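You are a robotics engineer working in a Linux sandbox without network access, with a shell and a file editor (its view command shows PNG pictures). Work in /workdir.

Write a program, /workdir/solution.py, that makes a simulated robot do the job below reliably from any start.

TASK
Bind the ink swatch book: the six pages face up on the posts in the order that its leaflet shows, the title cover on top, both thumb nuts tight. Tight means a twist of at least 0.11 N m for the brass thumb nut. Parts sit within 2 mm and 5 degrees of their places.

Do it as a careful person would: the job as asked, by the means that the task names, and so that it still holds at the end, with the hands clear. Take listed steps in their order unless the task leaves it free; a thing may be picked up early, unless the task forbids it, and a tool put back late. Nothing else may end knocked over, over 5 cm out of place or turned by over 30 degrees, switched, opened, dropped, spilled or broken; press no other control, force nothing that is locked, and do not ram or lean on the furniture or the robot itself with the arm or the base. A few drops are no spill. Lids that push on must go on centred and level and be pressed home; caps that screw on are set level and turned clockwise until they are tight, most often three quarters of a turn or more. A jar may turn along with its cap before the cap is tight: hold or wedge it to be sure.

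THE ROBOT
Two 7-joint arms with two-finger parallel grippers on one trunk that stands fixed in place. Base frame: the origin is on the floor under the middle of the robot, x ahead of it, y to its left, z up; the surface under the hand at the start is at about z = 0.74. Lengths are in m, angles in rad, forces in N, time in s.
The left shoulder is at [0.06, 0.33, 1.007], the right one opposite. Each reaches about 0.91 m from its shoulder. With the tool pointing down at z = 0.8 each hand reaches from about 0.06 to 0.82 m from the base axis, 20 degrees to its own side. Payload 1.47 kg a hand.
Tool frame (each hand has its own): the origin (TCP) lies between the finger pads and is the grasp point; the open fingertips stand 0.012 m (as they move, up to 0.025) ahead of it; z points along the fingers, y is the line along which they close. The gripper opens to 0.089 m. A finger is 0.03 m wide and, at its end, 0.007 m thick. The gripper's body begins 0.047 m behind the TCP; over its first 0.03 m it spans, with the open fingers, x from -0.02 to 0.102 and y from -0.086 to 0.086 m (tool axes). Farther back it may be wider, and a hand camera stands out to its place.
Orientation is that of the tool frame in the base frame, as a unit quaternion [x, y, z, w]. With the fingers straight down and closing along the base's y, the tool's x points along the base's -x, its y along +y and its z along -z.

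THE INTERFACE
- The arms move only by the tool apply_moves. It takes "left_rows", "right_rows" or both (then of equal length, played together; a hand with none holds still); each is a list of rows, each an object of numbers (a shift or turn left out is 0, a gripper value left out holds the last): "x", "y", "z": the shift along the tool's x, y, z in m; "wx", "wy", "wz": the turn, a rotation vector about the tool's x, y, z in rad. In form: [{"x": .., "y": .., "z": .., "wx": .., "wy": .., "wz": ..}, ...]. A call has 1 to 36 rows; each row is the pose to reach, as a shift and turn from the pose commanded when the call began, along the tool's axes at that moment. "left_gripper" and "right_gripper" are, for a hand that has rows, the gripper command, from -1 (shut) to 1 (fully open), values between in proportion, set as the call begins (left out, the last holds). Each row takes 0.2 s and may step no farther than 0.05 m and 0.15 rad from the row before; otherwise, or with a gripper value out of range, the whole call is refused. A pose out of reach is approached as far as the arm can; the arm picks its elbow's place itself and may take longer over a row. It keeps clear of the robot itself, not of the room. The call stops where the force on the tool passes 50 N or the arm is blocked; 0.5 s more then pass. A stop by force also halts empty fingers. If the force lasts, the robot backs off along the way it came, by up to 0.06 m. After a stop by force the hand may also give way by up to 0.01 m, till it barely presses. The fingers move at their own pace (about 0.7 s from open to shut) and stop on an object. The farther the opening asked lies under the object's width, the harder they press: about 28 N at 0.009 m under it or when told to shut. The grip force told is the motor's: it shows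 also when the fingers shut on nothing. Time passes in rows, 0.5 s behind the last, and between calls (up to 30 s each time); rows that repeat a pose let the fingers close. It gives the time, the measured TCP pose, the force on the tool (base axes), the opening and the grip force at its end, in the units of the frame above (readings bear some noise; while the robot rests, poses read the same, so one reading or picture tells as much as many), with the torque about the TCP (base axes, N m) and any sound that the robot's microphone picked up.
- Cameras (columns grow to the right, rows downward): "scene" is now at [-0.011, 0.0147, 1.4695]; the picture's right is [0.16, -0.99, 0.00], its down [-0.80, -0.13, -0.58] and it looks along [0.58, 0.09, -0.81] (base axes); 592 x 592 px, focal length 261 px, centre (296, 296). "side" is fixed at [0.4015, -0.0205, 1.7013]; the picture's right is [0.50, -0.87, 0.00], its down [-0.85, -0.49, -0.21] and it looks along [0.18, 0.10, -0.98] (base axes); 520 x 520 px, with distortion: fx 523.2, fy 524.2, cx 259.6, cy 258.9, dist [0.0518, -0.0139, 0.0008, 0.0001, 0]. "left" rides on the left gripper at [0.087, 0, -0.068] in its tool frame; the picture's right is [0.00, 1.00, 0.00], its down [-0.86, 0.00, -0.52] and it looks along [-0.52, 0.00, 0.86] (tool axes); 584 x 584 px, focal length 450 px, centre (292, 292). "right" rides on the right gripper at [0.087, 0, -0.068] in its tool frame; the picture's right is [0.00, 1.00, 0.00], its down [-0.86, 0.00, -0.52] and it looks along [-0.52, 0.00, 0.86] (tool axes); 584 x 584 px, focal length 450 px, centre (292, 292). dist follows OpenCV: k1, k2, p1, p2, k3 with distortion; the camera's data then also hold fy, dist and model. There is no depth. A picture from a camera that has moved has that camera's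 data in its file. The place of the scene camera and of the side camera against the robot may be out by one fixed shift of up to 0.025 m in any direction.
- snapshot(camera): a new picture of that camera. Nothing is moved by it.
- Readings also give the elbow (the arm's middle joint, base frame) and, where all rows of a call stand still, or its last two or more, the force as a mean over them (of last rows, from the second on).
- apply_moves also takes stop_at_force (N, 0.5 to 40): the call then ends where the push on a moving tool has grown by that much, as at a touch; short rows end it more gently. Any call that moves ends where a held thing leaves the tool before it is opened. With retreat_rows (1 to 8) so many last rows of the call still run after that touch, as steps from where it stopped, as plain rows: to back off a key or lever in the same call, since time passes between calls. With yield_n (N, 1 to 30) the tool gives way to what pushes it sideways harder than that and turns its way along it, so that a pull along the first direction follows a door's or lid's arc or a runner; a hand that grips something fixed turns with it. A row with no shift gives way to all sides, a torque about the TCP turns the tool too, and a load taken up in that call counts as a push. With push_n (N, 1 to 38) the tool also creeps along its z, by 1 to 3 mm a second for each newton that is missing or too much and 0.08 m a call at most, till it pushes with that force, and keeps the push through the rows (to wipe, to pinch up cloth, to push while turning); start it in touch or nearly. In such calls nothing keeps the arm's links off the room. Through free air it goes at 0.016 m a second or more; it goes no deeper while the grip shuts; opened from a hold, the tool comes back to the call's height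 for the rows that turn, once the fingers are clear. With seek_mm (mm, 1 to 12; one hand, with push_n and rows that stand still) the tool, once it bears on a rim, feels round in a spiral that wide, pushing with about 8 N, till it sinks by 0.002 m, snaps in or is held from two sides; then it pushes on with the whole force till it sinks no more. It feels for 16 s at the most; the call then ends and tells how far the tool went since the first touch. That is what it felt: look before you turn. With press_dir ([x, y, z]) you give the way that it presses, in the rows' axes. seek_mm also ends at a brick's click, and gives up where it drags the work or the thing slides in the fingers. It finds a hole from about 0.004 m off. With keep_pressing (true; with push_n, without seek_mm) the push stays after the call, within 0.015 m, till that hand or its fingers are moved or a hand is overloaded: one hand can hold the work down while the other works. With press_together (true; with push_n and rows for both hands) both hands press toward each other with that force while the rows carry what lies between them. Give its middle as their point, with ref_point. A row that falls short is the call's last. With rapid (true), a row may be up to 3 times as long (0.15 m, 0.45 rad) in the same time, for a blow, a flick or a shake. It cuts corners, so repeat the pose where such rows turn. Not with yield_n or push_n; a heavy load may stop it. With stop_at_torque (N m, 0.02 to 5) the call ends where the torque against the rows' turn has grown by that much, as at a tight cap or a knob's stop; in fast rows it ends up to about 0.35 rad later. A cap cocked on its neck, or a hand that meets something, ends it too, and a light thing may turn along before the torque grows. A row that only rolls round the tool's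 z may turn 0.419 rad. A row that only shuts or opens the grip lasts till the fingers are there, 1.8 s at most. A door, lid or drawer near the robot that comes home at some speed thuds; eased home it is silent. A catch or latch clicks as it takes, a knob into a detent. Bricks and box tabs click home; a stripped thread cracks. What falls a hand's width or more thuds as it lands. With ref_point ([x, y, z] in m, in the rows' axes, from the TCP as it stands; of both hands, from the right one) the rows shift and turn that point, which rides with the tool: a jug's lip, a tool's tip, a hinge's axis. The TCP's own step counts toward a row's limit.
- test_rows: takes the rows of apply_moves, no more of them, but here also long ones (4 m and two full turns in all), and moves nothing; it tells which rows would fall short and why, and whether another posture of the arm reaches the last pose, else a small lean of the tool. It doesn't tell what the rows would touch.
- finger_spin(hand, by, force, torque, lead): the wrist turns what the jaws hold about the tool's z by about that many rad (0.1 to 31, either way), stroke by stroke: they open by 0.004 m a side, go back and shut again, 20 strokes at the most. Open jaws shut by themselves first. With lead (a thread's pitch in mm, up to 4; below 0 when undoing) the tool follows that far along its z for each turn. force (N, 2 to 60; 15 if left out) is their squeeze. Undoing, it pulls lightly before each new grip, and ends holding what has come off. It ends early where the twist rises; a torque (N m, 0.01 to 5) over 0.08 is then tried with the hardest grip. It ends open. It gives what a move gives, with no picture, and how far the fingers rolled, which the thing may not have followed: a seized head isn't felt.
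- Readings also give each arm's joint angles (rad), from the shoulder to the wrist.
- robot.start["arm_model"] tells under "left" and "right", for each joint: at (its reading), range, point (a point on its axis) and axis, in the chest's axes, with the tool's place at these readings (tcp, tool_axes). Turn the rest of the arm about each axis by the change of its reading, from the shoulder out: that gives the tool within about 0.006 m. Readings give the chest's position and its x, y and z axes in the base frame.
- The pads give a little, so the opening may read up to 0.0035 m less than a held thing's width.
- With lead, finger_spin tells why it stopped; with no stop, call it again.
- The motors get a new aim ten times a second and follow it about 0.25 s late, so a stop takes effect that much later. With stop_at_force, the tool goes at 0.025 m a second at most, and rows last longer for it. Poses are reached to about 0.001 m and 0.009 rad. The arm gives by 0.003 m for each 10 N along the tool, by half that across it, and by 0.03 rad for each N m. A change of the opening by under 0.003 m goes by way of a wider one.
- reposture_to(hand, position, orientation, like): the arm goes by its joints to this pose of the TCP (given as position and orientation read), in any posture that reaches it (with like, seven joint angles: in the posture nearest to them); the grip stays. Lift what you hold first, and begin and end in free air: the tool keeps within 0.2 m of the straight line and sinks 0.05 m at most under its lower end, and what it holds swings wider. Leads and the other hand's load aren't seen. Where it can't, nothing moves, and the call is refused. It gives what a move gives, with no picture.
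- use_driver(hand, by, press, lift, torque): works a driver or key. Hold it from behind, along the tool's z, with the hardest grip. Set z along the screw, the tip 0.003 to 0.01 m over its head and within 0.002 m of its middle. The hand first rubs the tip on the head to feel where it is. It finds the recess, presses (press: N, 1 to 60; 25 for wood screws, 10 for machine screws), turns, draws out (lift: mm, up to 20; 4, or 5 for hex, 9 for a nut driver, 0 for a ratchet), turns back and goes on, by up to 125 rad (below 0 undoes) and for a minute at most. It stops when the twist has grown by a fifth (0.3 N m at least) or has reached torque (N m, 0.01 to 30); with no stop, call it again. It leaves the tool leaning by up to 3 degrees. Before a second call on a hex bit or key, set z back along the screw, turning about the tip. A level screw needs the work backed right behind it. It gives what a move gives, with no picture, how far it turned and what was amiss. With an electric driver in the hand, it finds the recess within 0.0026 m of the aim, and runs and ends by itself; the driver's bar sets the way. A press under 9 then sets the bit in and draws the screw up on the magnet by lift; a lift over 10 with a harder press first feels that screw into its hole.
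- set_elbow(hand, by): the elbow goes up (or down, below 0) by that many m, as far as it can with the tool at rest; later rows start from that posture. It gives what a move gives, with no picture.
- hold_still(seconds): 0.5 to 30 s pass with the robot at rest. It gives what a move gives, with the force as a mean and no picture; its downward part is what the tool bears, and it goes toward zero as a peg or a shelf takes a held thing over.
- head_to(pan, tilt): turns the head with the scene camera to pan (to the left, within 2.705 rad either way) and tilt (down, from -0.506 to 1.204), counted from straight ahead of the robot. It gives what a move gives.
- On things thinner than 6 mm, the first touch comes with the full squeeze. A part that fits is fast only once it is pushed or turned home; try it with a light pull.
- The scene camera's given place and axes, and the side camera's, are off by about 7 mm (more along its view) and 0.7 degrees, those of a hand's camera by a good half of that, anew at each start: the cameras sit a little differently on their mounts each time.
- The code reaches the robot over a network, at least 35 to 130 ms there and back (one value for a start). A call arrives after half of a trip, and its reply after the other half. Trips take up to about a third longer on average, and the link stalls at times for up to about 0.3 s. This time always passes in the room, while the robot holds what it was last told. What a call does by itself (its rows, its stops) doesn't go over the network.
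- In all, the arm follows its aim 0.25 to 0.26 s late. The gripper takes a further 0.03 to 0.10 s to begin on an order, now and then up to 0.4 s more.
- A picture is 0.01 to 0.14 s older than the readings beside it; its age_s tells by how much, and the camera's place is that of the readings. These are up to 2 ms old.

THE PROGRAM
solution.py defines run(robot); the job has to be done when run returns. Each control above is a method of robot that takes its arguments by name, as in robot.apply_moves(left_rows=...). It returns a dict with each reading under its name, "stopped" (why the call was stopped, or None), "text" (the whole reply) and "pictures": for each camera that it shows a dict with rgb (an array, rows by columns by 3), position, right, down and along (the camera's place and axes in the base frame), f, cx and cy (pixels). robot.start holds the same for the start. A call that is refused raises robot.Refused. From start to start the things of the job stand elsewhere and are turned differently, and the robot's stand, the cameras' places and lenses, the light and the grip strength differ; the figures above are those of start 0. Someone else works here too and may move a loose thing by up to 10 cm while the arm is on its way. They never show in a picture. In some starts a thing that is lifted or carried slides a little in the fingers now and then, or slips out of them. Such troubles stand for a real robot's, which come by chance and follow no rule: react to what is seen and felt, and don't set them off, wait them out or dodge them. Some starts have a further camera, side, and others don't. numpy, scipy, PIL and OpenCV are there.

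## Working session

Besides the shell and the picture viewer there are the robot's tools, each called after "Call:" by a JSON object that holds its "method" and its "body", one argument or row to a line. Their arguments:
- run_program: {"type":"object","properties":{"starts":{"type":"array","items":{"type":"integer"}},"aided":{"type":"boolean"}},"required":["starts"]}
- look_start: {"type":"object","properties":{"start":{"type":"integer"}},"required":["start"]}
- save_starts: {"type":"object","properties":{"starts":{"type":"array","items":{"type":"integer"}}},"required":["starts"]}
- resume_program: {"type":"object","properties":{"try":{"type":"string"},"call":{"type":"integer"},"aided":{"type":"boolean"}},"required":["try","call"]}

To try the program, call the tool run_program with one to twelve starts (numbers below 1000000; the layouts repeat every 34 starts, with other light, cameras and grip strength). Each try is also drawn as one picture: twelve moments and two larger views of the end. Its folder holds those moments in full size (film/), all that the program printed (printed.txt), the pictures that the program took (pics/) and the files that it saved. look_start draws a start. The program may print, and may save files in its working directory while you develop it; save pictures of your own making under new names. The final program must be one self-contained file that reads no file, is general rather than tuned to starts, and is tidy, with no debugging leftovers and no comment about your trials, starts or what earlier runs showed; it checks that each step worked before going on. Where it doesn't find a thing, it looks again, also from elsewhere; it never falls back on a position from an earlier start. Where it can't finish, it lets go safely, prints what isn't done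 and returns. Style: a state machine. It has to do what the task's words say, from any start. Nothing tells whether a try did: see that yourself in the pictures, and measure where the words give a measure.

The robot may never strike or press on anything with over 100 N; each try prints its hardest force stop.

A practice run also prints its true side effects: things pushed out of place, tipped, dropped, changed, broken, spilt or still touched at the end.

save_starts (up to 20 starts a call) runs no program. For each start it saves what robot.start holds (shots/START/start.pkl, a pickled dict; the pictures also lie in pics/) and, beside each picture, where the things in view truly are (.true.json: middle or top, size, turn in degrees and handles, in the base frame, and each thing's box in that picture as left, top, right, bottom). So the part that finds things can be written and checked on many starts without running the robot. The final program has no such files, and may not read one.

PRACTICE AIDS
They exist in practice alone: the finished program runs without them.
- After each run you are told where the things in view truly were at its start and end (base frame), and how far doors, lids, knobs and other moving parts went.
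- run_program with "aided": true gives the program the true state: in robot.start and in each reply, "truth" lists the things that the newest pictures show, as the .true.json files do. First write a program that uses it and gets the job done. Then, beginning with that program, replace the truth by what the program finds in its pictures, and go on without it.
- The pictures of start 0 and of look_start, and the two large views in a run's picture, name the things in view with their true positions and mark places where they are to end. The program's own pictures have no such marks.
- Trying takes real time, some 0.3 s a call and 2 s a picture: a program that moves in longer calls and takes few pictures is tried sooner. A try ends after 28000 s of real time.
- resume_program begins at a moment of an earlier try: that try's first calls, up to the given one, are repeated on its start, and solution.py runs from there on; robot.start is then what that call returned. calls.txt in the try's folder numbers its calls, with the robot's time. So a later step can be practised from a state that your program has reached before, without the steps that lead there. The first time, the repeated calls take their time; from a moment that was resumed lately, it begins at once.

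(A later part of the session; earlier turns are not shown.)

```bash
cd /workdir; cat src/h_binder.py
```

```text
# ---------------------------------------------------------------- the job
State = enum.Enum("State", "STAND_BY SURVEY READ_LEAFLET CALIBRATE_HAND CHOOSE "
                           "FIND_SHEET PICK_SHEET THREAD_SHEET LAY_SHEET_DOWN CHECK_SHEET PRESS_SHEET "
                           "FIND_NUT PICK_NUT LAY_NUT_DOWN SET_NUT TIGHTEN INSPECT RECOVER GIVE_UP CLEAR")
MOST_TRIES = 14                            # of one state for one part
HOVER = 0.035
SQUEEZE = 0.012                            # how much less than a thing's width the fingers are told to close to


class Binder(Worker):
    """The state machine. Each state is the method of its name, and returns the state that follows."""

    def __init__(self, robot):
        super().__init__(robot)
        self.order = None                  # the names of the sheets, from the bottom up
        self.calibrated = []
        self.tight = [False, False]
        self.job = None                    # the name of the sheet, or the index of the post, that is being worked on
        self.nut = None                    # the loose nut that is meant for that post
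        self.grip = None                   # the pose of the held thing in the tool frame
        self.width = None
        self.rest_pitch = None             # the tool's pitch at which the held nut is to be laid down
        self.posts_seen_by = None
        self.failed = []                   # tool poses of grasps that did not hold
        self.tries = collections.Counter()
        self.trouble = None

    def run(self):
        state = State.STAND_BY
        while state:
            state = self.step(state)

    def step(self, state):
        self.tries[state, self.job] += 1
        if self.tries[state, self.job] > MOST_TRIES * (3 if state in (State.CHOOSE, State.RECOVER) else 1):
            self.trouble = f"{state.name} was tried too often" + (f" (last: {self.trouble})" if self.trouble else "")
            state = State.GIVE_UP
        try:
            return getattr(self, state.name.lower())()
        except (Trouble, self.rig.robot.Refused) as trouble:
            self.trouble = str(trouble)
            return None if state is State.GIVE_UP else State.RECOVER

    # ------------------------------------------------------------ getting to know the table
    def stand_by(self):
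        for hand, spot in zip(self.rig.hands, OVERVIEW_SPOTS):
            hand.reposture(overview_pose(*spot))
        return State.SURVEY

    def survey(self):
        scene, views, covers = self.scene, [], []
        for view in self.overviews():
            views.append(view)
            sheets = self.sheets_in(view)
            scene.sheets.update(sheets)
            if sheets:
                covers += filter(None, [find_cover(view, level(view.on_level(view.centre, cover_level(sheets))), 0.75)])
            if len(views) > 1 and covers and len(scene.sheets) > len(INKS):
                break
        if not covers or len(scene.sheets) < 3:
            raise Trouble("the kit is not to be seen")
        scene.set_cover(max(covers, key=lambda cover: cover.support))
        scene.leaflet_foot = leaflet_foot(views, scene.board)
        for hand in self.hands:
            hand.parking.p[1] = scene.board.p[1] + hand.side * (BOARD_SIZE[0] / 2 + 0.05)
        for view in views:
            self.note_nuts(view)
        return State.CHOOSE

    def read_leaflet(self):
        plane = self.scene.leaflet(LEAFLET_LEAN) @ Pose([0, 0.18, 0])
        for yaw, hand in itertools.product((30, 50, 15), self.hands):
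            pose = aim(plane.place([0, 0.045, 0]), 0.58, downward(hand.side * yaw * DEG, 15 * DEG, hand.side * 30 * DEG))
            if self.scene.effort(hand, pose) < math.inf:
                self.use(hand)
                self.go(pose, MAX_OPENING)
                inks = read_leaflet(hand.look(), plane)
                if inks:
                    self.order = inks + [TITLE]
                    return State.CHOOSE
        raise Trouble("the leaflet can't be read")

    def calibrate_hand(self):
        scene = self.scene
        self.use(next(hand for hand in self.hands if hand not in self.calibrated))
        sheets = self.calibrate()
        cover = sheets and self.measure_cover(level([*scene.cover.pose.p[:2], cover_level(sheets)], scene.cover.pose.yaw), ON_A_LEVEL)
        if not cover:
            raise Trouble("the camera can't be calibrated")
        shift = scene.cover.pose.p - cover.pose.p if self.calibrated else np.zeros(3)
        if not self.calibrated:
            scene.set_cover(cover)
        self.hand.shift_frame(shift)
        for name, sheet in sheets.items():
            scene.sheets[name] = Sheet(name, sheet.pose.shifted(shift))
        self.calibrated.append(self.hand)
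        scene.place_risers()
        return State.CHOOSE

    def choose(self):
        scene, self.failed = self.scene, []
        if self.order is None:
            return State.READ_LEAFLET
        if len(self.calibrated) < len(self.hands):
            return State.CALIBRATE_HAND
        if len(scene.bound) < len(self.order):
            self.job = self.order[len(scene.bound)]
            return State.PICK_SHEET if self.job in scene.sheets else State.FIND_SHEET
        if all(self.tight):
            return State.INSPECT
        self.job = self.tight.index(False)
        return State.TIGHTEN if scene.on_post[self.job] else State.FIND_NUT

    # ------------------------------------------------------------ the sheets
    def find_sheet(self):
        scene = self.scene
        last = scene.sheets.pop(self.job, None)
        near = (last or scene.cover).pose.p
        angles = [(180, -25), (90, -25), (270, -25)]
        for view in itertools.chain(self.looks_at(near, 0.27, angles[:1]), self.looks_at(near, 0.22, angles[1:]), self.overviews(near)):
            scene.sheets.update(self.sheets_in(view))
            if self.job in scene.sheets:
                return State.CHECK_SHEET if scene.threaded(scene.sheets[self.job]) else State.PICK_SHEET
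        raise Trouble(f"the {self.job} sheet is not to be seen")

    def pick_sheet(self):
        scene, name = self.scene, self.job
        grasp = plan_sheet_grasp(scene, scene.sheets[name], self.hands, self.failed)
        if grasp is None:
            self.trouble = f"the {name} sheet can't be grasped where it lies"
            return State.FIND_SHEET
        self.use(grasp.hand)
        hand = self.hand
        self.go(grasp.pose.raised(HOVER), grasp.opening)
        view = hand.look()
        sheet = refit_sheet(name, scene.sheets[name].pose, [view])
        if sheet is None or sheet.read_name(view) not in (name, None):
            return State.FIND_SHEET
        scene.sheets[name] = sheet
        first, grasp = grasp, plan_sheet_grasp(scene, sheet, [hand], self.failed, grasp.pose)
        if grasp is None or gap(grasp.pose, first.pose) > 0.02:
            return State.PICK_SHEET
        if not self.close_on(grasp):
            return State.FIND_SHEET
        self.grip = hand.pose.inverse() @ scene.sheets.pop(name).pose
        hand.travel(hand.pose.raised(0.03))
        self.see_held_sheet()
        return State.THREAD_SHEET

    def close_on(self, grasp):
        """Go down to a grasp and close the fingers. Returns whether they hold a thing of the right width."""
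        hand = self.hand
        hand.travel(grasp.pose.raised(HOVER / 2), opening=grasp.opening if abs(grasp.opening - hand.opening) > 0.003 else None)
        hand.lower(grasp.pose.raised(-0.003 * grasp.touch), 2.5 if grasp.touch else 4, 0.008)
        if hand.pose.p[2] < grasp.pose.p[2] + 0.004:
            hand.set_opening(grasp.width - SQUEEZE)
            if hand.holds(grasp.width):
                self.width = grasp.width
                return True
            hand.set_opening(grasp.opening)
        self.failed.append(grasp.pose)
        hand.travel(hand.pose.raised(HOVER))
        return False

    def see_held_sheet(self):
        """Take a picture and bring the grip up to date. Returns the sheet's pose."""
        view = self.hand.look()
        sheet = refit_sheet(self.job, view.tool @ self.grip, [view]) if self.hand.holds(self.width) else None
        if sheet is None:
            raise Trouble(f"the {self.job} sheet is not seen in the hand")
        self.grip = view.tool.inverse() @ sheet.pose
        return sheet.pose

    def sheet_load(self):
        x, y, z = sheet_size(self.job)
        return self.grip.place(grid(np.linspace(-x / 2, x / 2, 5), [-y / 2, y / 2], [-z]))

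    def thread_sheet(self):
        scene, hand, name = self.scene, self.hand, self.job
        holes = HOLES - UP * sheet_size(name)[2]
        posts = np.array([scene.post(0), scene.post(1)])
        aside = 0.0009 * ring(4)[self.tries[State.THREAD_SHEET, name] % 4] * (self.tries[State.THREAD_SHEET, name] % 6 > 2)
        for over in (TRAVEL_GAP, 0.003, 0.003, 0.003, 0.003):
            seat = threading_pose(scene, hand, name, self.grip, self.width)[1]
            if seat is None:
                return State.LAY_SHEET_DOWN
            above = seat.raised(scene.post_top + over - (seat @ self.grip).place(holes)[:, 2].min())
            self.go(above.shifted(aside), load=self.sheet_load())
            miss = self.see_held_sheet().place(holes) - posts - aside
            if over < TRAVEL_GAP and np.linalg.norm(miss[:, :2], axis=1).max() < 0.0008:
                break
        seat = threading_pose(scene, hand, name, self.grip, self.width)[1] or seat
        stopped = hand.lower(seat.shifted(aside), 3.5, 0.02)
        if not hand.holds(self.width):
            raise Trouble(stopped)
        if stopped and (hand.pose @ self.grip).place(holes)[:, 2].max() > scene.post_top - 0.003:
            hand.travel(hand.pose.raised(TRAVEL_GAP))
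            self.see_held_sheet()
            return State.THREAD_SHEET
        self.let_go()
        return State.CHECK_SHEET

    def let_go(self):
        """Open the fingers, note where the held thing now is, and rise."""
        hand = self.hand
        self.note_held_thing()
        hand.set_opening(self.width + SQUEEZE)
        hand.travel(hand.pose.raised(HOVER))

    def note_held_thing(self):
        """Hand the held thing back to the scene, at the place under the hand."""
        pose, self.grip = self.hand.pose @ self.grip, None
        if self.job in self.order:
            self.scene.sheets[self.job] = Sheet(self.job, pose.raised(sheet_size(self.job)[2] - self.scene.heights(pose.p)))
        else:
            self.nut = Nut(pose.raised(NUT_FOOT - self.scene.heights(pose.p)))
            self.scene.nuts.append(self.nut)

    def lay_sheet_down(self):
        pose = sheet_rest_pose(self.scene, self.hand, self.job, self.grip, self.width)
        if pose is None:
            pose = self.hand.pose.raised(-self.scene.heights(self.hand.pose.place(self.sheet_load())).min())
        self.go(pose.raised(0.015), load=self.sheet_load())
        self.hand.lower(pose, 3)
        self.let_go()
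        return State.FIND_SHEET

    def check_sheet(self):
        scene, name = self.scene, self.job
        seat = scene.seat(name)
        here = [self.hand.look()] if np.linalg.norm(self.hand.pose.p - seat.p) < 0.09 else []
        for view in itertools.chain(here, self.looks_at(seat.p, 0.17, [(90, -10), (270, -10)])):
            sheet = refit_sheet(name, seat, [view])
            if sheet:
                break
        if sheet is None or not scene.threaded(sheet):
            return State.FIND_SHEET
        scene.sheets[name] = sheet
        if (sheet.pose.place(HOLES) - seat.place(HOLES))[:, 2].max() > 0.0022 or sheet.pose.tilt > 2.5 * DEG:
            return State.PRESS_SHEET
        scene.bound.append(scene.sheets.pop(name).name)
        return State.CHOOSE

    def press_sheet(self):
        """Push a sheet that hangs on the posts down with the shut fingers, between the posts."""
        scene = self.scene
        spot = scene.seat(self.job).place(HOLES.mean(axis=0) * 0.8)
        options = [(0.6 * rank + abs(pitch) / 20, hand, downward(scene.cover.pose.yaw + yaw * DEG, pitch * DEG))
                   for (rank, hand), yaw, pitch in itertools.product(enumerate(self.hands), (90, 270), (0, -10, -20))]

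        def assess(hand, R):
            pose = Pose(spot - R[:, 2] * tip_reach(0), R)
            return scene.effort(hand, pose), (hand, pose)
        hand, pose = cheapest(options, assess)
        self.use(hand)
        self.go(pose.raised(POST_HEIGHT + 0.005), 0.0)
        hand.lower(pose.raised(-0.002), 6)
        hand.travel(pose.raised(POST_HEIGHT + 0.07))
        return State.CHECK_SHEET

    # ------------------------------------------------------------ the nuts
    def find_nut(self):
        scene = self.scene
        searches = itertools.chain(self.looks_at(self.nut.pose.p, 0.3, [(180, -25)]) if self.nut else [],
                                   self.overviews(self.nut and self.nut.pose.p))
        while True:
            for guess in sorted(scene.nuts, key=lambda nut: (nut is not self.nut, np.linalg.norm(nut.pose.p - scene.post(self.job)))):
                nut = self.measure_loose_nut(guess.pose.p)
                scene.nuts.remove(guess)
                if nut and np.linalg.norm((nut.pose.p - scene.post(self.job))[:2]) < 0.002:
                    scene.on_post[self.job], self.nut = nut, None
                    return State.TIGHTEN
                if nut:
                    scene.nuts.append(nut)
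                    self.nut = nut
                    return State.PICK_NUT
                if guess is self.nut:
                    break
            view = next(searches, None)
            if view is None:
                raise Trouble("no loose nut is to be seen")
            self.note_nuts(view)

    def pick_nut(self):
        scene, nut = self.scene, self.nut
        grasp = plan_nut_grasp(scene, nut, self.hands, self.job, self.failed)
        if grasp is None:
            self.trouble = "a nut can't be grasped where it lies"
            return State.FIND_NUT
        self.use(grasp.hand)
        hand = self.hand
        if self.tries[State.PICK_NUT, self.job] == 1 or self.posts_seen_by is not hand:
            scene.set_cover(self.measure_cover(scene.cover.pose, (0.0003, 0.0003, 0.0001, 1e-4, 1e-4, 0.01)) or scene.cover)
            self.posts_seen_by = hand
        self.go(grasp.pose.raised(HOVER), grasp.opening)
        seen = best_nut([nut.pose], [hand.look()], (0.005, 0.005, 0.00003, 0.002, 0.002, 0.002))
        if seen.support < 0.5:
            return State.FIND_NUT
        if not self.close_on(grasp._replace(pose=grasp.pose.shifted(seen.pose.p - nut.pose.p))):
            return State.FIND_NUT
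        view = hand.look()
        held = best_nut([seen.pose], [view], (0.002, 0.002, 0.00003, 0.002, 0.002, 0.002))
        self.grip = view.tool.inverse() @ (held if held.support > 0.5 else seen).pose
        self.rest_pitch = grasp.then
        scene.nuts.remove(nut)
        hand.travel(hand.pose.raised(0.03))
        return State.SET_NUT if grasp.then is None else State.LAY_NUT_DOWN

    def see_held_nut(self):
        """Take a picture and bring the grip up to date. Returns the nut's pose."""
        view = self.hand.look()
        last = view.tool @ self.grip
        nut = best_nut([last], [view], (0.0002, 0.0002, 0.0002, 0.002, 0.002, 0.002))
        if nut.support < 0.55 or np.linalg.norm(nut.pose.p - last.p) > 0.0008:
            starts = [last.shifted(view.tool.R[:, 0] * x - UP * z) for x in (-0.003, 0, 0.003) for z in (0, 0.002, 0.004)]
            nut = best_nut(starts, [view], (0.0002, 0.0002, 0.002, 0.02, 0.02, 0.02), last)
            self.grip = view.tool.inverse() @ nut.pose
        if nut.support < 0.4 or not self.hand.holds(self.width):
            self.grip = view.tool.inverse() @ last
            raise Trouble("the nut is not seen in the hand")
        return view.tool @ self.grip

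    def nut_load(self):
        return self.grip.p + 1.1 * NUT_RADIUS * np.vstack([np.eye(3), -np.eye(3)])

    def lay_nut_down(self):
        pose = nut_rest_pose(self.scene, self.hand, self.grip, self.rest_pitch)[1]
        if pose is None:
            pose = self.hand.pose.raised(-self.scene.heights(self.hand.pose.place(self.nut_load())).min())
        self.go(pose.raised(0.015), load=self.nut_load())
        self.hand.lower(pose.raised(-0.004), 2.5, 0.012)
        self.let_go()
        return State.FIND_NUT

    def set_nut(self):
        scene, hand, index = self.scene, self.hand, self.job
        tip = scene.post(index)
        pose = nut_on_post_pose(scene, hand, index, self.grip)[1]
        if pose is None:
            return State.LAY_NUT_DOWN
        for over in (TRAVEL_GAP, 0.003, 0.003, 0.003, 0.003):
            R = swing(pose.R @ self.grip.R[:, 2], UP) @ pose.R
            pose = Pose(tip + UP * NUT_FOOT - R @ self.grip.p, R)
            self.go(pose.raised(over), load=self.nut_load())
            miss = self.see_held_nut().place(-UP * NUT_FOOT) - tip
            if over < TRAVEL_GAP and np.linalg.norm(miss[:2]) < 0.0007:
                break

        def sunk():
            return tip[2] + NUT_FOOT - (hand.pose @ self.grip).p[2]
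        hand.lower(pose.raised(-NUT_SLIDE - 0.002), 3, 0.02)
        if sunk() < 0.6 * NUT_SLIDE:
            hand.play([hand.pose] * 3, push_n=8, seek_mm=3, press_dir=(-hand.pose.R[2]).tolist())
        self.see_held_nut()
        if sunk() < 0.6 * NUT_SLIDE:
            hand.travel(hand.pose.raised(TRAVEL_GAP))
            return State.SET_NUT
        self.let_go()
        scene.nuts.remove(self.nut)
        scene.on_post[index] = Nut(Pose(tip + UP * (NUT_FOOT - NUT_SLIDE)))
        return State.TIGHTEN

    def tighten(self):
        scene, index = self.scene, self.job
        middle = scene.on_post[index].pose.p
        self.use(min(self.hands, key=lambda hand: spinning_pose(scene, hand, middle)[0] + 0.5 * (hand is not self.hand)))
        hand, pose = self.hand, spinning_pose(scene, self.hand, middle)[1]
        if pose is None:
            raise Trouble("the post is out of reach")
        self.go(pose.raised(0.02), NUT_OPENING)
        nut = self.nut_on_post(index, [hand.look()])
        if nut is None:
            self.nut, scene.on_post[index] = scene.on_post[index], None
            scene.nuts.append(self.nut)
            return State.FIND_NUT
        scene.on_post[index] = nut
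        left = nut.pose.p[2] - NUT_FOOT - scene.cover.pose.p[2] - scene.stack
        if hand.lower(pose.raised(nut.pose.p[2] - middle[2]), 4):
            raise Trouble("the fingers don't get round the nut")
        reply = hand.act("finger_spin", hand=hand.name, by=20.0 if left > 0.0035 else 31.0, force=15, torque=NUT_TORQUE, lead=THREAD_PITCH_MM)
        hand.travel(hand.pose.raised(0.02))
        self.tight[index] = "torque" in (reply["stopped"] or "")
        self.nut = None
        return State.CHOOSE

    # ------------------------------------------------------------ the end
    def inspect(self):
        scene = self.scene
        views = list(self.looks_at(scene.cover.pose.raised(scene.stack).p, 0.19, [(90, 0), (180, 0), (270, 0)]))
        for index in (0, 1):
            nut = self.nut_on_post(index, views)
        return State.CLEAR

    def recover(self):
        hand = self.hand
        if self.grip is not None and hand.holds(self.width):
            hand.move(hand.pose.raised(0.02))
            return State.THREAD_SHEET if self.job in self.order else State.SET_NUT if self.rest_pitch is None else State.LAY_NUT_DOWN
        if self.grip is not None:
            self.note_held_thing()
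        elif hand.read("grip_force") > 5:
            hand.set_opening(hand.opening + SQUEEZE)
        if hand.pose.p[2] < hand.parking.p[2]:
            hand.move(hand.pose.raised(0.04))
        if self.scene.cover is None:
            return State.STAND_BY
        if self.order and self.job in self.order[len(self.scene.bound):]:
            return State.FIND_SHEET
        return State.CHOOSE

    def give_up(self):
        print("Not done:", self.trouble)
        if self.grip is not None:
            self.lay_sheet_down() if self.job in self.order else self.lay_nut_down()
        self.clear()

    def clear(self):
        for hand in self.hands:
            self.park(hand)


def run(robot):
    Binder(robot).run()
```

```bash
cd /workdir; cat src/f_plan.py src/g_work.py
```

```text
# ---------------------------------------------------------------- the scene
ELBOW_ROOM = BOARD_SIZE[0] / 2 + 0.11      # how far to the side of the board's middle a wrist or an elbow may go


class Scene:
    """Where everything is, as far as it is known."""

    def __init__(self):
        self.cover = None
        self.board = None
        self.leaflet_foot = 0.0
        self.risers = []
        self.sheets = {}                   # the loose ones, by name
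        self.bound = []                    # the names of those on the posts
        self.nuts = []                     # the loose ones
        self.on_post = [None, None]        # the nut that sits on each post

    def set_cover(self, cover):
        self.cover = cover
        self.board = level(cover.pose.place([0, BOARD_OFFSET, -COVER_SIZE[2]]), cover.pose.yaw)

    def place_risers(self):
        """Put a riser under each sheet that lies level at a riser's height."""
        top = self.board.p[2] + RISER_SIZE[2]
        self.risers = [level([*sheet.pose.p[:2], top], sheet.pose.yaw) for sheet in self.sheets.values()
                       if abs(sheet.pose.p[2] - sheet.size[2] - top) < 0.005 and sheet.pose.tilt < 5 * DEG]

    def threaded(self, sheet):
        """Whether the posts go through both holes of a sheet."""
        off = sheet.pose.place(HOLES) - [self.post(0), self.post(1)]
        return np.linalg.norm(off[:, :2], axis=1).max() < 0.0022 and off[:, 2].max() < 0

    @property
    def stack(self):
        return sum(sheet_size(name)[2] for name in self.bound)

    @property
    def post_top(self):
        return self.cover.pose.p[2] + POST_HEIGHT

    def post(self, index):
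        return self.cover.pose.place(HOLES[index] + UP * POST_HEIGHT)

    def seat(self, name):
        """Where this sheet belongs if it is the next one on the stack."""
        return self.cover.pose.raised(self.stack + sheet_size(name)[2])

    def leaflet(self, lean):
        """A plane through the leaflet's foot, leaning back by that much: x to the right, y up along it."""
        return self.board @ Pose([0, self.leaflet_foot, -BOARD_SIZE[2]], turn([math.pi / 2 - lean, 0, 0]))

    def solids(self):
        """Everything that stands on the table: its owner, the middle of its top, its length and its width."""
        yield "board", self.board, BOARD_SIZE
        yield "leaflet", self.leaflet(LEAFLET_LEAN - 5 * DEG) @ Pose([0, 0.17, 0]), (1.0, 0.34)
        yield "nest", self.cover.pose, np.add(COVER_SIZE, 2 * NEST_WALL)
        yield "stack", self.cover.pose.raised(self.stack), sheet_size(self.bound[-1]) if self.bound else COVER_SIZE
        for riser in self.risers:
            yield "riser", riser, RISER_SIZE
        for sheet in self.sheets.values():
            yield sheet.name, sheet.pose, sheet.size
        for index, nut in enumerate(self.on_post):
            yield index, level(self.post(index)), (2 * POST_RADIUS,) * 2
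            if nut:
                yield index, level(nut.pose.p + UP * NUT_DISC / 2), (2 * NUT_RADIUS,) * 2
        for nut in self.nuts:
            yield nut, level(nut.pose.p + UP * NUT_RADIUS), (2.2 * NUT_RADIUS,) * 2

    def heights(self, points, without=None):
        """How far each point is above what lies under it."""
        heights = points[..., 2] - self.board.p[2] + BOARD_SIZE[2]
        for owner, top, size in self.solids():
            if owner != without:
                local = top.local(points)
                over = (np.abs(local[..., 0]) < size[0] / 2 + 0.001) & (np.abs(local[..., 1]) < size[1] / 2 + 0.001)
                heights = np.where(over, np.minimum(heights, local[..., 2]), heights)
        return heights

    def room(self, pose, openings, without=None):
        """How far a hand could sink from this pose before it meets something; its body keeps a margin."""
        fingers = np.vstack([finger_points(opening) for opening in openings])
        heights = self.heights(pose.place(np.vstack([fingers, BODY_POINTS])), without)
        return min(heights[:len(fingers)].min(), heights[len(fingers):].min() - 0.006)

    def effort(self, hand, pose):
        """How hard it is for the arm to take this pose: infinite if it can't, or if it would stick out past the work."""
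        wrist = self.board.local(pose.p - hand.kinematics.wrist_back * pose.R[:, 2])
        joints = hand.kinematics.solve(pose) if abs(wrist[0]) < ELBOW_ROOM else None
        if joints is None:
            return math.inf
        shoulder, elbow = np.abs(self.board.local(hand.kinematics.forward(joints)[1][[0, 3]])[:, 0])
        lean_back = max(0.0, -joints[1])
        if elbow + 0.2 * lean_back > max(shoulder, ELBOW_ROOM):
            return math.inf
        other = hand.other.parking
        if min(np.linalg.norm((point - other.p)[:2]) for point in (pose.p, self.board.place(wrist))) < 0.22:
            return math.inf
        return hand.kinematics.strain(joints) + 2 * lean_back

    def free_spots(self, radius):
        """Level places with nothing else within the radius."""
        spots = self.board.place(grid(np.arange(-0.3, 0.301, 0.03), np.arange(-0.26, 0.1, 0.02), [0]))
        around = np.vstack([np.zeros(3), *(radius * part * ring(16) for part in (0.35, 0.7, 1))])
        heights = self.heights(spots[:, None] + around)
        flat = np.ptp(heights, axis=1) < 0.0005
        return spots[flat] - np.outer(heights[flat, 0], UP)


# ---------------------------------------------------------------- choosing grasps
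GRIP_DEPTH = 0.0065                        # how far the fingertips reach below a sheet where there is room
FINGER_GAP = 0.0012                        # the least room left under the fingertips
SPIN_DEPTH = 0.0048                        # how far they reach below the middle of a nut that they turn
TRAVEL_GAP = 0.012
NUT_OPENING = 2 * NUT_RADIUS + 0.010
Grasp = collections.namedtuple("Grasp", "hand pose width opening touch then")


def cheapest(options, assess):
    """Of (cost, ...) options the result with the least cost in all; assess gives an option's further cost and result."""
    best, result = math.inf, None
    for cost, *option in sorted(options, key=lambda option: option[0]):
        if cost >= best:
            break
        further, outcome = assess(*option)
        if cost + further < best:
            best, result = cost + further, outcome
    return result


def pad_middle(pitch, height, opening):
    """The middle of the line in which a level plane, this high over the finger's lowest point, cuts its pad."""
    tip, x = tip_reach(opening), np.linspace(-FINGER_WIDTH / 2, FINGER_WIDTH / 2, 31)
    z = tip + (FINGER_WIDTH / 2 * abs(math.sin(pitch)) - x * math.sin(pitch) - height) / math.cos(pitch)
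    return np.array([x[z <= tip].mean(), 0, z[z <= tip].mean()])


def threading_pose(scene, hand, name, grip, width):
    """The tool pose in which to let go of a sheet held as grip (its pose in the tool frame), and its cost."""
    best = math.inf, None
    for lean in (0, -4, 4, -8, 8):
        hinge = Pose(HOLES.mean(axis=0))
        pose = scene.seat(name) @ hinge @ Pose(np.zeros(3), turn([lean * DEG, 0, 0])) @ hinge.inverse() @ grip.inverse()
        lift = max(0.0008 + 0.045 * abs(math.sin(lean * DEG)), FINGER_GAP - scene.room(pose, (width, width + 0.012)))
        if POST_HEIGHT - scene.stack - lift > 0.003:
            cost = scene.effort(hand, pose.raised(lift)) + 0.25 * abs(lean)
            best = min(best, (cost, pose.raised(lift)), key=lambda item: item[0])
        if best[0] < 1:
            break
    return best


def plan_sheet_grasp(scene, sheet, hands, failed=(), near=None):
    """A grasp across the sheet from which it can go onto the posts, or else at least be moved (then is None)."""
    pose = sheet.pose if sheet.pose.tilt > 2.5 * DEG else level(sheet.pose.p, sheet.pose.yaw)
    sag = abs(pose.R[2, 1])
    unrolled = swing(pose.R[:, 1], unit(np.cross(UP, pose.R[:, 0]))) @ pose.R
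    frames = [pose] + [Pose(pose.p - UP * sag * sheet.size[1] / 2, unrolled)] * int(sag > 0.04)

    def assess(hand, frame, side, pitch, skew, shift, play):
        R = downward(side + skew, pitch)
        if near and np.linalg.norm(turn_vector(near.R.T @ frame.R @ R)) > 0.1:
            return math.inf, None
        width = sheet.size[1] * (frame.R[:, 1] @ pose.R[:, 1])
        opening = width / math.cos(skew) + FINGER_WIDTH * abs(math.tan(skew)) + 2 * play
        middle = pad_middle(pitch, GRIP_DEPTH + sheet.size[2] / 2, width)
        tool = frame @ Pose(np.array([shift, 0, -sheet.size[2] / 2]) - R @ middle, R)
        room = scene.room(tool, (width, opening), sheet.name)
        depth = GRIP_DEPTH + min(0, room - FINGER_GAP)
        touch = depth < 0.0008
        if depth < -0.002:
            return math.inf, None
        tool = tool.raised(-room if touch else GRIP_DEPTH - depth)
        cost = scene.effort(hand, tool) + 1 - depth / GRIP_DEPTH + touch * (0.7 + 3 * abs(pitch))
        if cost == math.inf:
            return cost, None
        cost += sum(np.linalg.norm(tool.p - other.p) < 0.012 for other in failed)
        further, then = threading_pose(scene, hand, sheet.name, tool.inverse() @ pose, width)
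        return cost + min(further, 4), Grasp(hand, tool, width, opening, touch, then)

    options = [(0.012 * abs(pitch) * (1 + (pitch > 0)) + 0.1 * abs(skew) + 14 * abs(shift) + 0.3 * (play < 0.005),
                hand, frame, side, pitch * DEG, skew * DEG, shift, play)
               for hand, frame, side, pitch, skew, shift, play in itertools.product(
                   hands, frames, (0, math.pi), (0, -10, -20, -30, -40, 10, 20), (0, -8, 8, -16, 16, -22, 22),
                   (0, -0.012, 0.012, -0.024, 0.024, -0.034, 0.034, -0.043, 0.043), (0.006, 0.003))]
    return cheapest(options, assess)


def nut_height(tilt):
    """How high the middle of a nut's disc is when it touches a level surface at this tilt."""
    down, out = math.cos(tilt), math.sin(tilt)
    return max(NUT_FOOT * down + NUT_SOLIDS[1][0] * out, NUT_DISC / 2 * abs(down) + NUT_RADIUS * out)


def nut_on_post_pose(scene, hand, index, grip):
    """The tool pose that has a nut held as grip upright on a post's tip, and its cost."""
    pitch = math.atan2(-grip.R[0, 2], -grip.R[2, 2])
    best = math.inf, None
    for yaw in np.arange(0, 360, 15) * DEG:
        R = downward(yaw, pitch)
        R = swing(R @ grip.R[:, 2], UP) @ R
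        pose = Pose(scene.post(index) + UP * NUT_FOOT - R @ grip.p, R)
        if scene.room(pose.raised(-NUT_SLIDE), (2 * NUT_RADIUS, NUT_OPENING), index) > FINGER_GAP:
            cost = scene.effort(hand, pose) + 0.08 * np.linalg.norm(turn_vector(hand.pose.R.T @ R))
            best = min(best, (cost, pose), key=lambda item: item[0])
    return best


def nut_rest_pose(scene, hand, grip, pitch):
    """The tool pose of that pitch that sets a nut held as grip down on a free spot, and its cost."""
    def assess(spot, R):
        pose = Pose(spot + UP * nut_height(slope(R @ grip.R[:, 2])) - R @ grip.p, R)
        lack = 0.0005 - scene.room(pose, (2 * NUT_RADIUS, NUT_OPENING))
        if lack > 0.002:
            return math.inf, None
        pose = pose.raised(max(lack, 0))
        cost = scene.effort(hand, pose)
        return cost, (cost, pose)

    easy = hand.kinematics.shoulder[:2] * [1, 0.5] + [0.46, 0]
    spots = sorted(scene.free_spots(0.04), key=lambda spot: np.linalg.norm(spot[:2] - easy))[:60:5]
    options = [(2 * np.linalg.norm(spot[:2] - easy), spot, downward(yaw * DEG, pitch))
               for spot in spots for yaw in range(0, 360, 30)]
    return cheapest(options, assess) or (math.inf, None)


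def plan_nut_grasp(scene, nut, hands, index, failed=(), near=None):
    """A grasp on the rim. If the nut can't go onto the post from it, then is the pitch at which to set it down:
    near enough to upright to settle so, or else on its rim."""
    tilt = slope(nut.axis)
    axis = UP if tilt < 9 * DEG else -UP if tilt > 171 * DEG else nut.axis
    yaws = np.arange(0, 360, 15) * DEG if abs(axis[2]) == 1 else math.atan2(axis[1], axis[0]) + np.array([0, math.pi])
    tip = tip_reach(2 * NUT_RADIUS)
    rests, posts = {}, {}

    def outcomes(held, x, depth):
        """The ways to go on with the nut's axis as held, by their costs: None for the post, or a pitch."""
        upright = math.atan2(-held[0], -held[2])

        def hang(pitch):
            return FINGER_WIDTH / 2 * abs(math.sin(pitch)) - x * math.sin(pitch) + depth * math.cos(pitch)
        if -50 * DEG < upright < 22 * DEG and hang(upright) < NUT_FOOT + 0.003:
            yield 0.5 * abs(upright), None
        for pitch in np.arange(-70, 31, 5) * DEG:
            left = slope(downward(0, pitch) @ held)
            if hang(pitch) < nut_height(left) - 0.0005:
                if left < 27 * DEG:
                    yield 2 + 0.5 * abs(pitch) + 2 * left, pitch
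                elif tilt > 115 * DEG and 55 * DEG < left < 106 * DEG:
                    yield 2 + 0.5 * abs(pitch) + 3 * max(0, left - math.pi / 2), pitch

    def assess(hand, R, point, then):
        tool = Pose(nut.pose.p - R @ point, R)
        if scene.room(tool, (2 * NUT_RADIUS, NUT_OPENING), nut) < 0.0009:
            return math.inf, None
        cost = scene.effort(hand, tool) + 0.05 * np.linalg.norm(turn_vector(hand.pose.R.T @ R))
        if cost == math.inf:
            return cost, None
        cost += 0.5 * sum(np.linalg.norm(turn_vector(other.R.T @ R)) < 0.4 for other in failed)
        grip = Pose(point, R.T @ upright_along(axis))
        key = hand, round(math.atan2(grip.R[0, 2], grip.R[2, 2]), 2) if then is None else then
        if then is None and key not in posts:
            posts[key] = nut_on_post_pose(scene, hand, index, grip)[0]
        if then is not None and key not in rests:
            rests[key] = nut_rest_pose(scene, hand, grip, then)[0]
        return cost + (posts if then is None else rests)[key], Grasp(hand, tool, 2 * NUT_RADIUS, NUT_OPENING, False, then)

    options, ways = [], {}
    for yaw, pitch in itertools.product(yaws, np.arange(-70, 31, 5) * DEG):
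        R = downward(yaw, pitch)
        if near and np.linalg.norm(turn_vector(near.R.T @ R)) > 0.15:
            continue
        held = R.T @ axis
        key = round(math.atan2(held[0], held[2]), 2)
        if key not in ways:
            ways[key] = []
            for x, depth in itertools.product((0, -4, 4, -7, 7, -10, 10, -12, 12, -13), (1.5, 2, 3, 4, 5, 6, 8)):
                point = np.array([x / 1000, 0, tip - depth / 1000])
                line = point + np.outer(np.linspace(-0.005, 0.005, 11), held)
                inset = np.minimum(FINGER_WIDTH / 2 - np.abs(line[:, 0]), tip - line[:, 2])
                hold = np.clip(inset / 0.002 + 0.5, 0, 1).mean()
                onward = sorted(outcomes(held, x / 1000, depth / 1000), key=lambda way: way[0])
                ways[key] += [(cost + 3 * (1 - hold) + 0.01 * abs(x) + 0.08 * max(0, abs(x) - 8) + 0.1 * max(0, 4 - depth), point, then)
                              for cost, then in onward[:2] if hold > 0.6]
        options += [(cost + 0.5 * abs(pitch), hand, R, point, then) for cost, point, then in ways[key] for hand in hands]
    return cheapest(options, assess)


def spinning_pose(scene, hand, middle):
    """The tool pose, as upright as the arm allows, that has the fingers round a nut with this middle, and its cost."""
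    azimuth = hand.kinematics.azimuth(Pose(middle, downward(0)))
    for lean in np.arange(0, 10) * DEG:
        R = downward(azimuth + math.pi, -lean)
        pose = Pose(middle - R[:, 2] * (tip_reach(2 * NUT_RADIUS) - SPIN_DEPTH), R)
        cost = scene.effort(hand, pose)
        if cost < math.inf:
            return cost + lean / DEG, pose
    return math.inf, None


def sheet_rest_pose(scene, hand, name, grip, width):
    """The tool pose in which to lay a sheet held as grip on an empty riser, or else on a free spot; None if there is none."""
    size = sheet_size(name)
    underside = grid(np.linspace(-0.55, 0.55, 9) * size[0], np.linspace(-0.55, 0.55, 5) * size[1], [-size[2]])

    def assess(place):
        pose = place @ grip.inverse()
        if scene.heights(place.place(underside)).min() < -0.001:
            return math.inf, None
        lift = max(0.001, FINGER_GAP - scene.room(pose, (width, width + 0.012)))
        return scene.effort(hand, pose.raised(lift)) + 100 * lift, pose.raised(lift)

    places = [(0, riser) for riser in scene.risers] + [(1, level(spot, scene.board.yaw)) for spot in scene.free_spots(0.065)[::3]]
    return cheapest([(cost + 2 * np.linalg.norm(place.p - scene.cover.pose.p), place @ level(UP * size[2], yaw))
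                     for cost, place in places for yaw in (0, math.pi)], assess)


def viewpoint(scene, hands, target, distance, yaw, pitch):
    """A hand and a tool pose, near this yaw and pitch, whose camera looks at the target; None if there is none."""
    def assess(hand, pose):
        if scene.room(pose, (MAX_OPENING, hand.opening)) < 0.012:
            return math.inf, None
        return scene.effort(hand, pose), (hand, pose)

    return cheapest([(0.6 * rank + 0.02 * abs(more_yaw) + 0.03 * abs(more_pitch) + 0.03 * abs(roll), hand,
                      aim(target, distance, downward(yaw + more_yaw * DEG, pitch + more_pitch * DEG, roll * DEG)))
                     for (rank, hand), more_yaw, more_pitch, roll in itertools.product(
                         enumerate(hands), (0, 20, -20, 40, -40), (0, -15, 15, -30), (0, 15, -15, 30, -30))], assess)


def route(scene, hand, goal, openings, load):
    """Corners of a way to the goal that passes over everything, also with a load (points in the tool frame)."""
    start = hand.pose
    if np.linalg.norm(goal.p[:2] - start.p[:2]) < 0.008 and np.linalg.norm(turn_vector(start.R.T @ goal.R)) < 0.1:
        return [goal]
    points = np.vstack([finger_points(opening) for opening in openings] + [BODY_POINTS, load])
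    hang = max(-(points @ pose.R[2]).min() for pose in [start] + hand.between(start, goal, 1.0))
    height = scene.post_top + NUT_FOOT * any(scene.on_post) + TRAVEL_GAP + hang
    best = -math.inf, None
    for back, higher in itertools.product((0, 0.05, 0.1, 0.15), (0, 0.04)):
        corners = [Pose([*pose.p[:2], max(pose.p[2], height + higher)], pose.R) for pose in (start, goal)]
        if back:
            corners[1:1] = [corner.shifted(-back * scene.board.R[:, 1]) for corner in corners]
        poses = [pose for a, b in zip(corners, corners[1:]) for pose in hand.between(a, b, 0.03)]
        room = min(scene.heights(pose.place(points)).min() for pose in poses)
        best = max(best, (room, corners), key=lambda item: item[0])
        if room > 0.8 * TRAVEL_GAP:
            break
    corners = best[1] + [goal]
    return [b for a, b in zip([start] + corners, corners) if gap(a, b) > 0.002] or [goal]


# ---------------------------------------------------------------- getting about and looking
OVERVIEW_SPOTS = ((0.6, 0.2), (0.6, -0.2), (0.6, 0.0), (0.72, 0.3), (0.72, -0.3), (0.5, 0.3), (0.5, -0.3), (0.5, 0.0))
CALIBRATION_VIEWS = ((90, 0, 0), (90, -28, 2), (180, -15, 1), (270, 0, 2), (270, -28, 0))       # yaw, pitch, which page
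NO_LOAD = np.zeros((0, 3))


def overview_pose(x, y):
    """The tool pose for a picture of this spot from high above, with the wrist well ahead of the shoulder."""
    return aim(np.array([x, y, TABLE_GUESS]), 0.47, downward(math.pi, np.interp(x, [0.5, 0.6, 0.72], [-8, -18, -33]) * DEG))


class Worker:
    """Takes the hands about over the table and keeps the scene up to date from their pictures."""

    def __init__(self, robot):
        self.rig = Rig(robot)
        self.scene = Scene()
        self.hand = self.rig.hands[0]

    @property
    def hands(self):
        return [self.hand, self.hand.other]

    def go(self, goal, opening=None, load=NO_LOAD):
        """Take the working hand to a pose."""
        openings = (round(self.hand.opening, 3), round(self.hand.opening if opening is None else opening, 3))
        corners = route(self.scene, self.hand, goal, openings, load) if self.scene.cover else [goal]
        if opening is not None and len(corners) > 1 and self.hand.pose.p[2] < corners[0].p[2] - 0.01:
            self.hand.travel(corners.pop(0))
        self.hand.travel(*corners, opening=opening)

    def park(self, hand):
        if gap(hand.pose, hand.parking) > 0.02:
            self.hand = hand
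            self.go(hand.parking)

    def use(self, hand):
        """Make this hand the working one, with the other out of its way."""
        self.park(hand.other)
        self.hand = hand

    def look_at(self, target, distance, yaw, pitch=0.0, hands=None):
        """A picture of a place, from about that yaw and pitch of the tool; None if no hand gets there."""
        found = viewpoint(self.scene, hands or self.hands, target, distance, yaw, pitch)
        if found is None:
            return None
        self.use(found[0])
        self.go(found[1], MAX_OPENING)
        return self.hand.look()

    def looks_at(self, target, distance, angles, hands=None):
        """Pictures of a place, taken one by one as they are asked for; angles are yaws and pitches in degrees."""
        for yaw, pitch in angles:
            view = self.look_at(target, distance, yaw * DEG, pitch * DEG, hands)
            if view:
                yield view

    def overviews(self, near=None):
        """Pictures from high over the table, taken one by one as they are asked for."""
        for x, y in sorted(OVERVIEW_SPOTS, key=lambda spot: 0 if near is None else np.linalg.norm(near[:2] - spot) + abs(spot[0] - 0.6)):
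            hand, pose = min(self.hands, key=lambda hand: abs(hand.parking.p[1] - y)), overview_pose(x, y)
            if gap(hand.pose, pose) < 0.01:
                yield hand.look()
            elif self.scene.cover is None or self.scene.effort(hand, pose) < math.inf:
                self.use(hand)
                self.go(pose, MAX_OPENING)
                yield hand.look()

    def sheets_in(self, view):
        z = self.scene.board.p[2] + RISER_SIZE[2] if self.scene.cover else TABLE_GUESS + BOARD_SIZE[2] + RISER_SIZE[2]
        middle = view.on_level(view.centre, z)
        sheets = find_sheets(view, level(middle), 1.6 * np.linalg.norm(middle - view.camera.p))
        return {name: sheet for name, sheet in sheets.items() if name not in self.scene.bound and abs(sheet.pose.p[2] - z) < 0.045}

    def note_nuts(self, view):
        """Add to the scene what looks like a loose nut in a picture from above."""
        scene = self.scene
        for spot in brass_spots(view, scene.board.p[2] + NUT_DISC / 2):
            known = [nut.pose.p for nut in scene.nuts] + [view.on_level(view.pixels(scene.post(k)), spot[2]) for k in (0, 1)]
            x, y, _ = scene.board.local(spot)
            if y < scene.leaflet_foot and abs(x) < BOARD_SIZE[0] / 2 + 0.2 and min(np.linalg.norm((spot - p)[:2]) for p in known) > 0.02:
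                scene.nuts.append(Nut(Pose(spot)))

    def calibrate(self):
        """Fit the working hand's camera mount to pictures of the pages nearest to it. Returns them, or None."""
        hand = self.hand
        pages = sorted((sheet for sheet in self.scene.sheets.values() if sheet.name != TITLE),
                       key=lambda sheet: -sheet.pose.p[1] * hand.side)[:3]
        pages.sort(key=lambda sheet: sheet.pose.p[1])
        views = [view for yaw, pitch, k in CALIBRATION_VIEWS
                 for view in self.looks_at(pages[k % len(pages)].pose.p, 0.22, [(yaw, pitch)], [hand])]
        sheets, matches = {}, []
        for view in reversed(views):
            for name, seen in self.sheets_in(view).items():
                sheet = sheets.setdefault(name, Sheet(name, seen.pose))
                if gap(seen.pose, sheet.pose) < 0.025:
                    matches.append(Match(seen, view, 2))
                    matches[-1].part = sheet
        if len({match.view for match in matches}) < 4:
            return None
        before, parts = hand.mount_error, list(sheets.values())
        adjust(parts, matches, (40, 20, 10, 5, 3, 2, 1), hand)
        for part in parts:
            if part.pose.tilt < 3 * DEG:
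                part.anchor, part.slack = level(part.pose.p, part.pose.yaw), np.array(ON_A_LEVEL)
        for reach in (3, 2, 2):
            matches = [Match(match.part, match.view, reach) for match in matches]
            adjust(parts, matches, (reach, 0.5 * reach, 0.3 * reach), hand)
        if np.median([part.support for part in parts]) < 0.8 or gap(hand.mount_error, Pose(np.zeros(3))) > 0.02:
            hand.mount_error = before
            return None
        return sheets

    def measure_cover(self, guess, slack):
        """The back cover and its posts as close pictures of the working hand show them near a guessed pose, or None."""
        scene, views = self.scene, []
        away = 180 + 90 * self.hand.side
        for view in self.looks_at(guess.raised(scene.stack).p, 0.19, [(away, 0), (180, -5), (-away, 0), (away, -25)], [self.hand]):
            views.append(view)
            if len(views) > 1:
                first = None if scene.stack else find_cover(views[0], guess, 0.2) or find_cover(view, guess, 0.2)
                cover = PostCover(first.pose if first else guess, slack, scene.stack, [nut is None for nut in scene.on_post])
                fit([cover], views, (5, 3, 2, 2))
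                if cover.support > 0.65:
                    return cover
        return None

    def measure_loose_nut(self, near):
        """The nut near a place, with its pose settled on what it lies on where it is flat; None if there is none."""
        views, nut = [], None
        for view in self.looks_at(near, 0.17, [(60, 0), (180, 0), (300, 0), (120, -25), (240, -25)]):
            spots = brass_spots(view, near[2])
            if not views and not any(np.linalg.norm(spot - near) < 0.03 for spot in spots):
                return None
            views.append(view)
            nut = measure_nut(views, near) if len(views) > 2 else None
            if nut:
                break
        if nut and abs(nut.axis[2]) > math.cos(9 * DEG):
            up = UP * np.sign(nut.axis[2])
            excess = self.scene.heights(nut.pose.p) - nut_height(slope(up))
            nut.pose = Pose(nut.pose.p - UP * excess * (abs(excess) < 0.0015), upright_along(up))
        return nut

    def nut_on_post(self, index, views):
        """The nut that these pictures show on a post, at whatever height, or None."""
        tip = self.scene.post(index)
        lowest = self.scene.stack - POST_HEIGHT + NUT_FOOT
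        nut = best_nut([Pose(tip + UP * z) for z in np.arange(lowest, NUT_FOOT + 0.001, 0.002)], views,
                       (0.0001, 0.0001, 0.02, 0.01, 0.01, 0.01), Pose(tip))
        return nut if nut.support > 0.45 else None
```

```bash
cd /workdir; cat dev/z_dev.py dev/sum.py; grep -n "finger_spin" -A14 runs/013_start1/log.txt | cut -c1-260 | head -50
```

```text
# ================= development logging (not part of the final program)
import time as _time, traceback as _tb, json as _json, pickle as _pickle
_LOG = open("log.txt", "a", buffering=1)
_S = dict(n=0, truth=[], b=None, t0=_time.time())
np.set_printoptions(precision=1, suppress=True, linewidth=200)
def _log(*a): print(*a, file=_LOG)
def _d(P):
    if P is None: return 'None'
    y = math.atan2(-P.R[0, 1], P.R[1, 1])
    return f"{P.p*1e3} y{y/DEG:.0f} p{-math.asin(np.clip(P.R[2,0],-1,1))/DEG:.0f} r{math.asin(np.clip(P.R[2,1],-1,1))/DEG:.0f}"
def _t(P): return f"{P.p*1e3} yaw{P.yaw/DEG:.1f} tilt{P.tilt/DEG:.1f}"
def _truth(key):
    return ' '.join(f"T{np.array(t['centre'])*1e3} yaw{t.get('yaw')} tilt{t.get('tilt')}" for t in _S['truth'] if key in t['name'])
_act = Rig.act
def _act2(self, control, **k):
    r = _act(self, control, **k); _S['n'] += 1
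    h = k.get('hand') or ('left' if 'left_rows' in k else 'right')
    H = self.hands[HANDS.index(h)]
    extra = {a: b for a, b in k.items() if not a.endswith('rows') and a not in ('hand', 'position', 'orientation', 'like')}
    _log(f"    c{_S['n']} t{r['time']:.0f} {control[:6]} {h[0]} n{len(k.get(h+'_rows',[]))} {_d(H.pose)} o{H.opening*1e3:.1f} g{H.read('grip_force'):.0f} F{np.array(H.read('ft_force'))} el{np.array(H.read('elbow'))*100} q{np.array(H.read('joint angles'))[:3]}",
         ' '.join(f"{a[-7:]}={np.round(b,2)}" for a, b in extra.items()), 'STOP ' + r['stopped'][:150] if r['stopped'] else '')
    if control == 'finger_spin' or 'seek_mm' in k or 'stop_at_torque' in k:
        _log('      >>', ' | '.join(l for l in r['text'].split('\n') if not l.startswith(('left_', 'right_', 'time', 'chest', 'head'))), H.read('wrist_torque'))
    for l in r['text'].split('\n'):
        if 'leant' in l or ('hardest press' in l and l != _S.get('press')):
            _log('      LEAN', l); _S['press'] = l if 'hardest' in l else _S.get('press')
        if 'sound' in l or 'heard' in l: _log('      SOUND', l)
    return r
Rig.act = _act2
_vi = View.__init__
def _vi2(self, picture, hand):
    _vi(self, picture, hand); _S['pic'] = _S.get('pic', 0) + 1; self.k = _S['pic']
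    cv2.imwrite(f"v{self.k:03d}.png", np.asarray(picture['rgb'])[..., ::-1])
    meta = {a: b for a, b in picture.items() if a != 'rgb'}
    _pickle.dump(dict(meta=meta, hand=hand.name, opening=hand.opening, mp=hand.mount_error.p, mR=hand.mount_error.R, fe=hand.frame_error, truth=_S['truth']), open(f"v{self.k:03d}.pkl", 'wb'))
View.__init__ = _vi2
_look = Hand.look
def _look2(self):
    v = _look(self); _S['n'] += 1
    _log(f"    c{_S['n']} LOOK v{v.k} {self.name[0]} {_d(v.tool)}")
    return v
Hand.look = _look2
def _wrap(name, show):
    f = globals()[name]
    def g(*a, **k):
        t = _time.time(); r = f(*a, **k)
        if _S.get('depth', 0) == 0 or name not in ('refit_sheet', 'best_nut'): _log(f"      {name} {_time.time()-t:.1f}s:", show(r, *a) if r is not None else None)
        return r
    globals()[name] = g
def _deep(name):
    f = globals()[name]
    def g(*a, **k):
        _S['depth'] = 1
        try: return f(*a, **k)
        finally: _S['depth'] = 0
    globals()[name] = g
_deep('find_sheets'); _deep('measure_nut')
_wrap('refit_sheet', lambda r, *a: f"{r.name} {_t(r.pose)} s{r.support:.2f}/{r.seen:.2f} {_truth(r.name)}")
_wrap('find_sheets', lambda r, *a: '; '.join(f"{n} {_t(s.pose)} s{s.support:.2f}" for n, s in r.items()))
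_wrap('find_cover', lambda r, *a: f"{_t(r.pose)} s{r.support:.2f}")
_wrap('read_leaflet', lambda r, *a: r)
_wrap('leaflet_foot', lambda r, *a: r)
_wrap('brass_spots', lambda r, *a: [p[:2] * 1e3 for p in r[:6]])
for _n in ('best_nut', 'measure_nut'): _wrap(_n, lambda r, *a: f"{r.pose.p*1e3} tilt{r.pose.tilt/DEG:.1f} az{math.atan2(r.axis[1],r.axis[0])/DEG:.0f} s{r.support:.2f}/{r.seen:.2f} {_truth('nut')}")
for _n in ('plan_sheet_grasp', 'plan_nut_grasp'): _wrap(_n, lambda r, *a: f"{r.hand.name} {_d(r.pose)} open{r.opening*1e3:.0f} touch{r.touch} then {_d(r.then) if isinstance(r.then,Pose) else r.then and round(r.then/DEG)}")
def _method(name, show):
    f = getattr(Binder, name)
    def g(self, *a, **k):
        r = f(self, *a, **k); _log(f"      {name}:", show(self, r) if r is not None else None); return r
    setattr(Binder, name, g)
_method('calibrate', lambda b, r: f"mount {b.hand.mount_error.p*1e3} {turn_vector(b.hand.mount_error.R)/DEG} " + '; '.join(f"{n} {_t(s.pose)} s{s.support:.2f}" for n, s in r.items()))
_method('measure_cover', lambda b, r: f"{_t(r.pose)} s{r.support:.2f} {_truth('post')}")
_method('see_held_sheet', lambda b, r: f"grip {b.grip.p*1e3}")
_method('see_held_nut', lambda b, r: f"grip {b.grip.p*1e3} axis {b.grip.R[:,2]*100}")
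_step = Binder.step
def _step2(self, state):
    _log(f"{state.name} {self.job} t{self.rig.reading['time']:.0f} c{_S['n']} real{_time.time()-_S['t0']:.0f}" + (f" !! {self.trouble}" if state.name in ('RECOVER', 'GIVE_UP') else ''))
    sc = self.scene
    _pickle.dump(dict(cover=sc.cover and (sc.cover.pose.p, sc.cover.pose.R), foot=sc.leaflet_foot, risers=[(r.p, r.R) for r in sc.risers], sheets={n: (s.pose.p, s.pose.R) for n, s in sc.sheets.items()},
                      bound=sc.bound, nuts=[(n.pose.p, n.pose.R) for n in sc.nuts], on_post=[n and (n.pose.p, n.pose.R) for n in sc.on_post], job=self.job, state=state.name,
                      hands={h.name: (h.mount_error.p, h.mount_error.R, h.frame_error, h.offset) for h in self.rig.hands}, hand=self.hand.name, order=self.order, tight=self.tight,
                      grip=self.grip and (self.grip.p, self.grip.R), width=self.width), open(f"s{_S['n']:03d}.pkl", 'wb'))
    return _step(self, state)
Binder.step = _step2
class _Robot:
    def __init__(s, r): s._r = r
    def __getattr__(s, n):
        f = getattr(s._r, n)
        if n != 'snapshot': return f
        def g(**k):
            r = f(**k); _S['truth'] = r.get('truth') or []; return r
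        return g
def run(robot):
    b = Binder(_Robot(robot))
    try: b.run()
    except Exception: _log(_tb.format_exc()); print('CRASH', _tb.format_exc()[-300:])
    _log(f"END t{b.rig.reading['time']:.0f} real{_time.time()-_S['t0']:.0f}")
import sys,glob,re
# one line per run: states with counts, troubles
for d in sorted(glob.glob(f'/workdir/runs/{sys.argv[1]}*'),key=lambda d:int(d.split('start')[1])):
    L=open(d+'/log.txt').read().split('\n'); n=int(d.split('start')[1])
    st=[l.split() for l in L if re.match('[A-Z]',l)]
    short=dict(PICK_SHEET='P',THREAD_SHEET='T',CHECK_SHEET='c',FIND_SHEET='F',RECOVER='!',PRESS_SHEET='press',LAY_SHEET_DOWN='lay',FIND_NUT='N',PICK_NUT='p',SET_NUT='s',LAY_NUT_DOWN='l',TIGHTEN='t',CHOOSE=' ',CALIBRATE_HAND='C',READ_LEAFLET='R',SURVEY='S',STAND_BY='',INSPECT='I',CLEAR='.')
    print(n,f'L{n%34}',''.join(short.get(s[0],' '+' '.join(s[:3])) for s in st))
    if len(sys.argv)>2:
      for i,l in enumerate(L):
        if '!!' in l or 'LEAN' in l or 'SOUND' in l or 'Error' in l or 'seek' in l: print('     ',i+1,l.strip()[:170])
```

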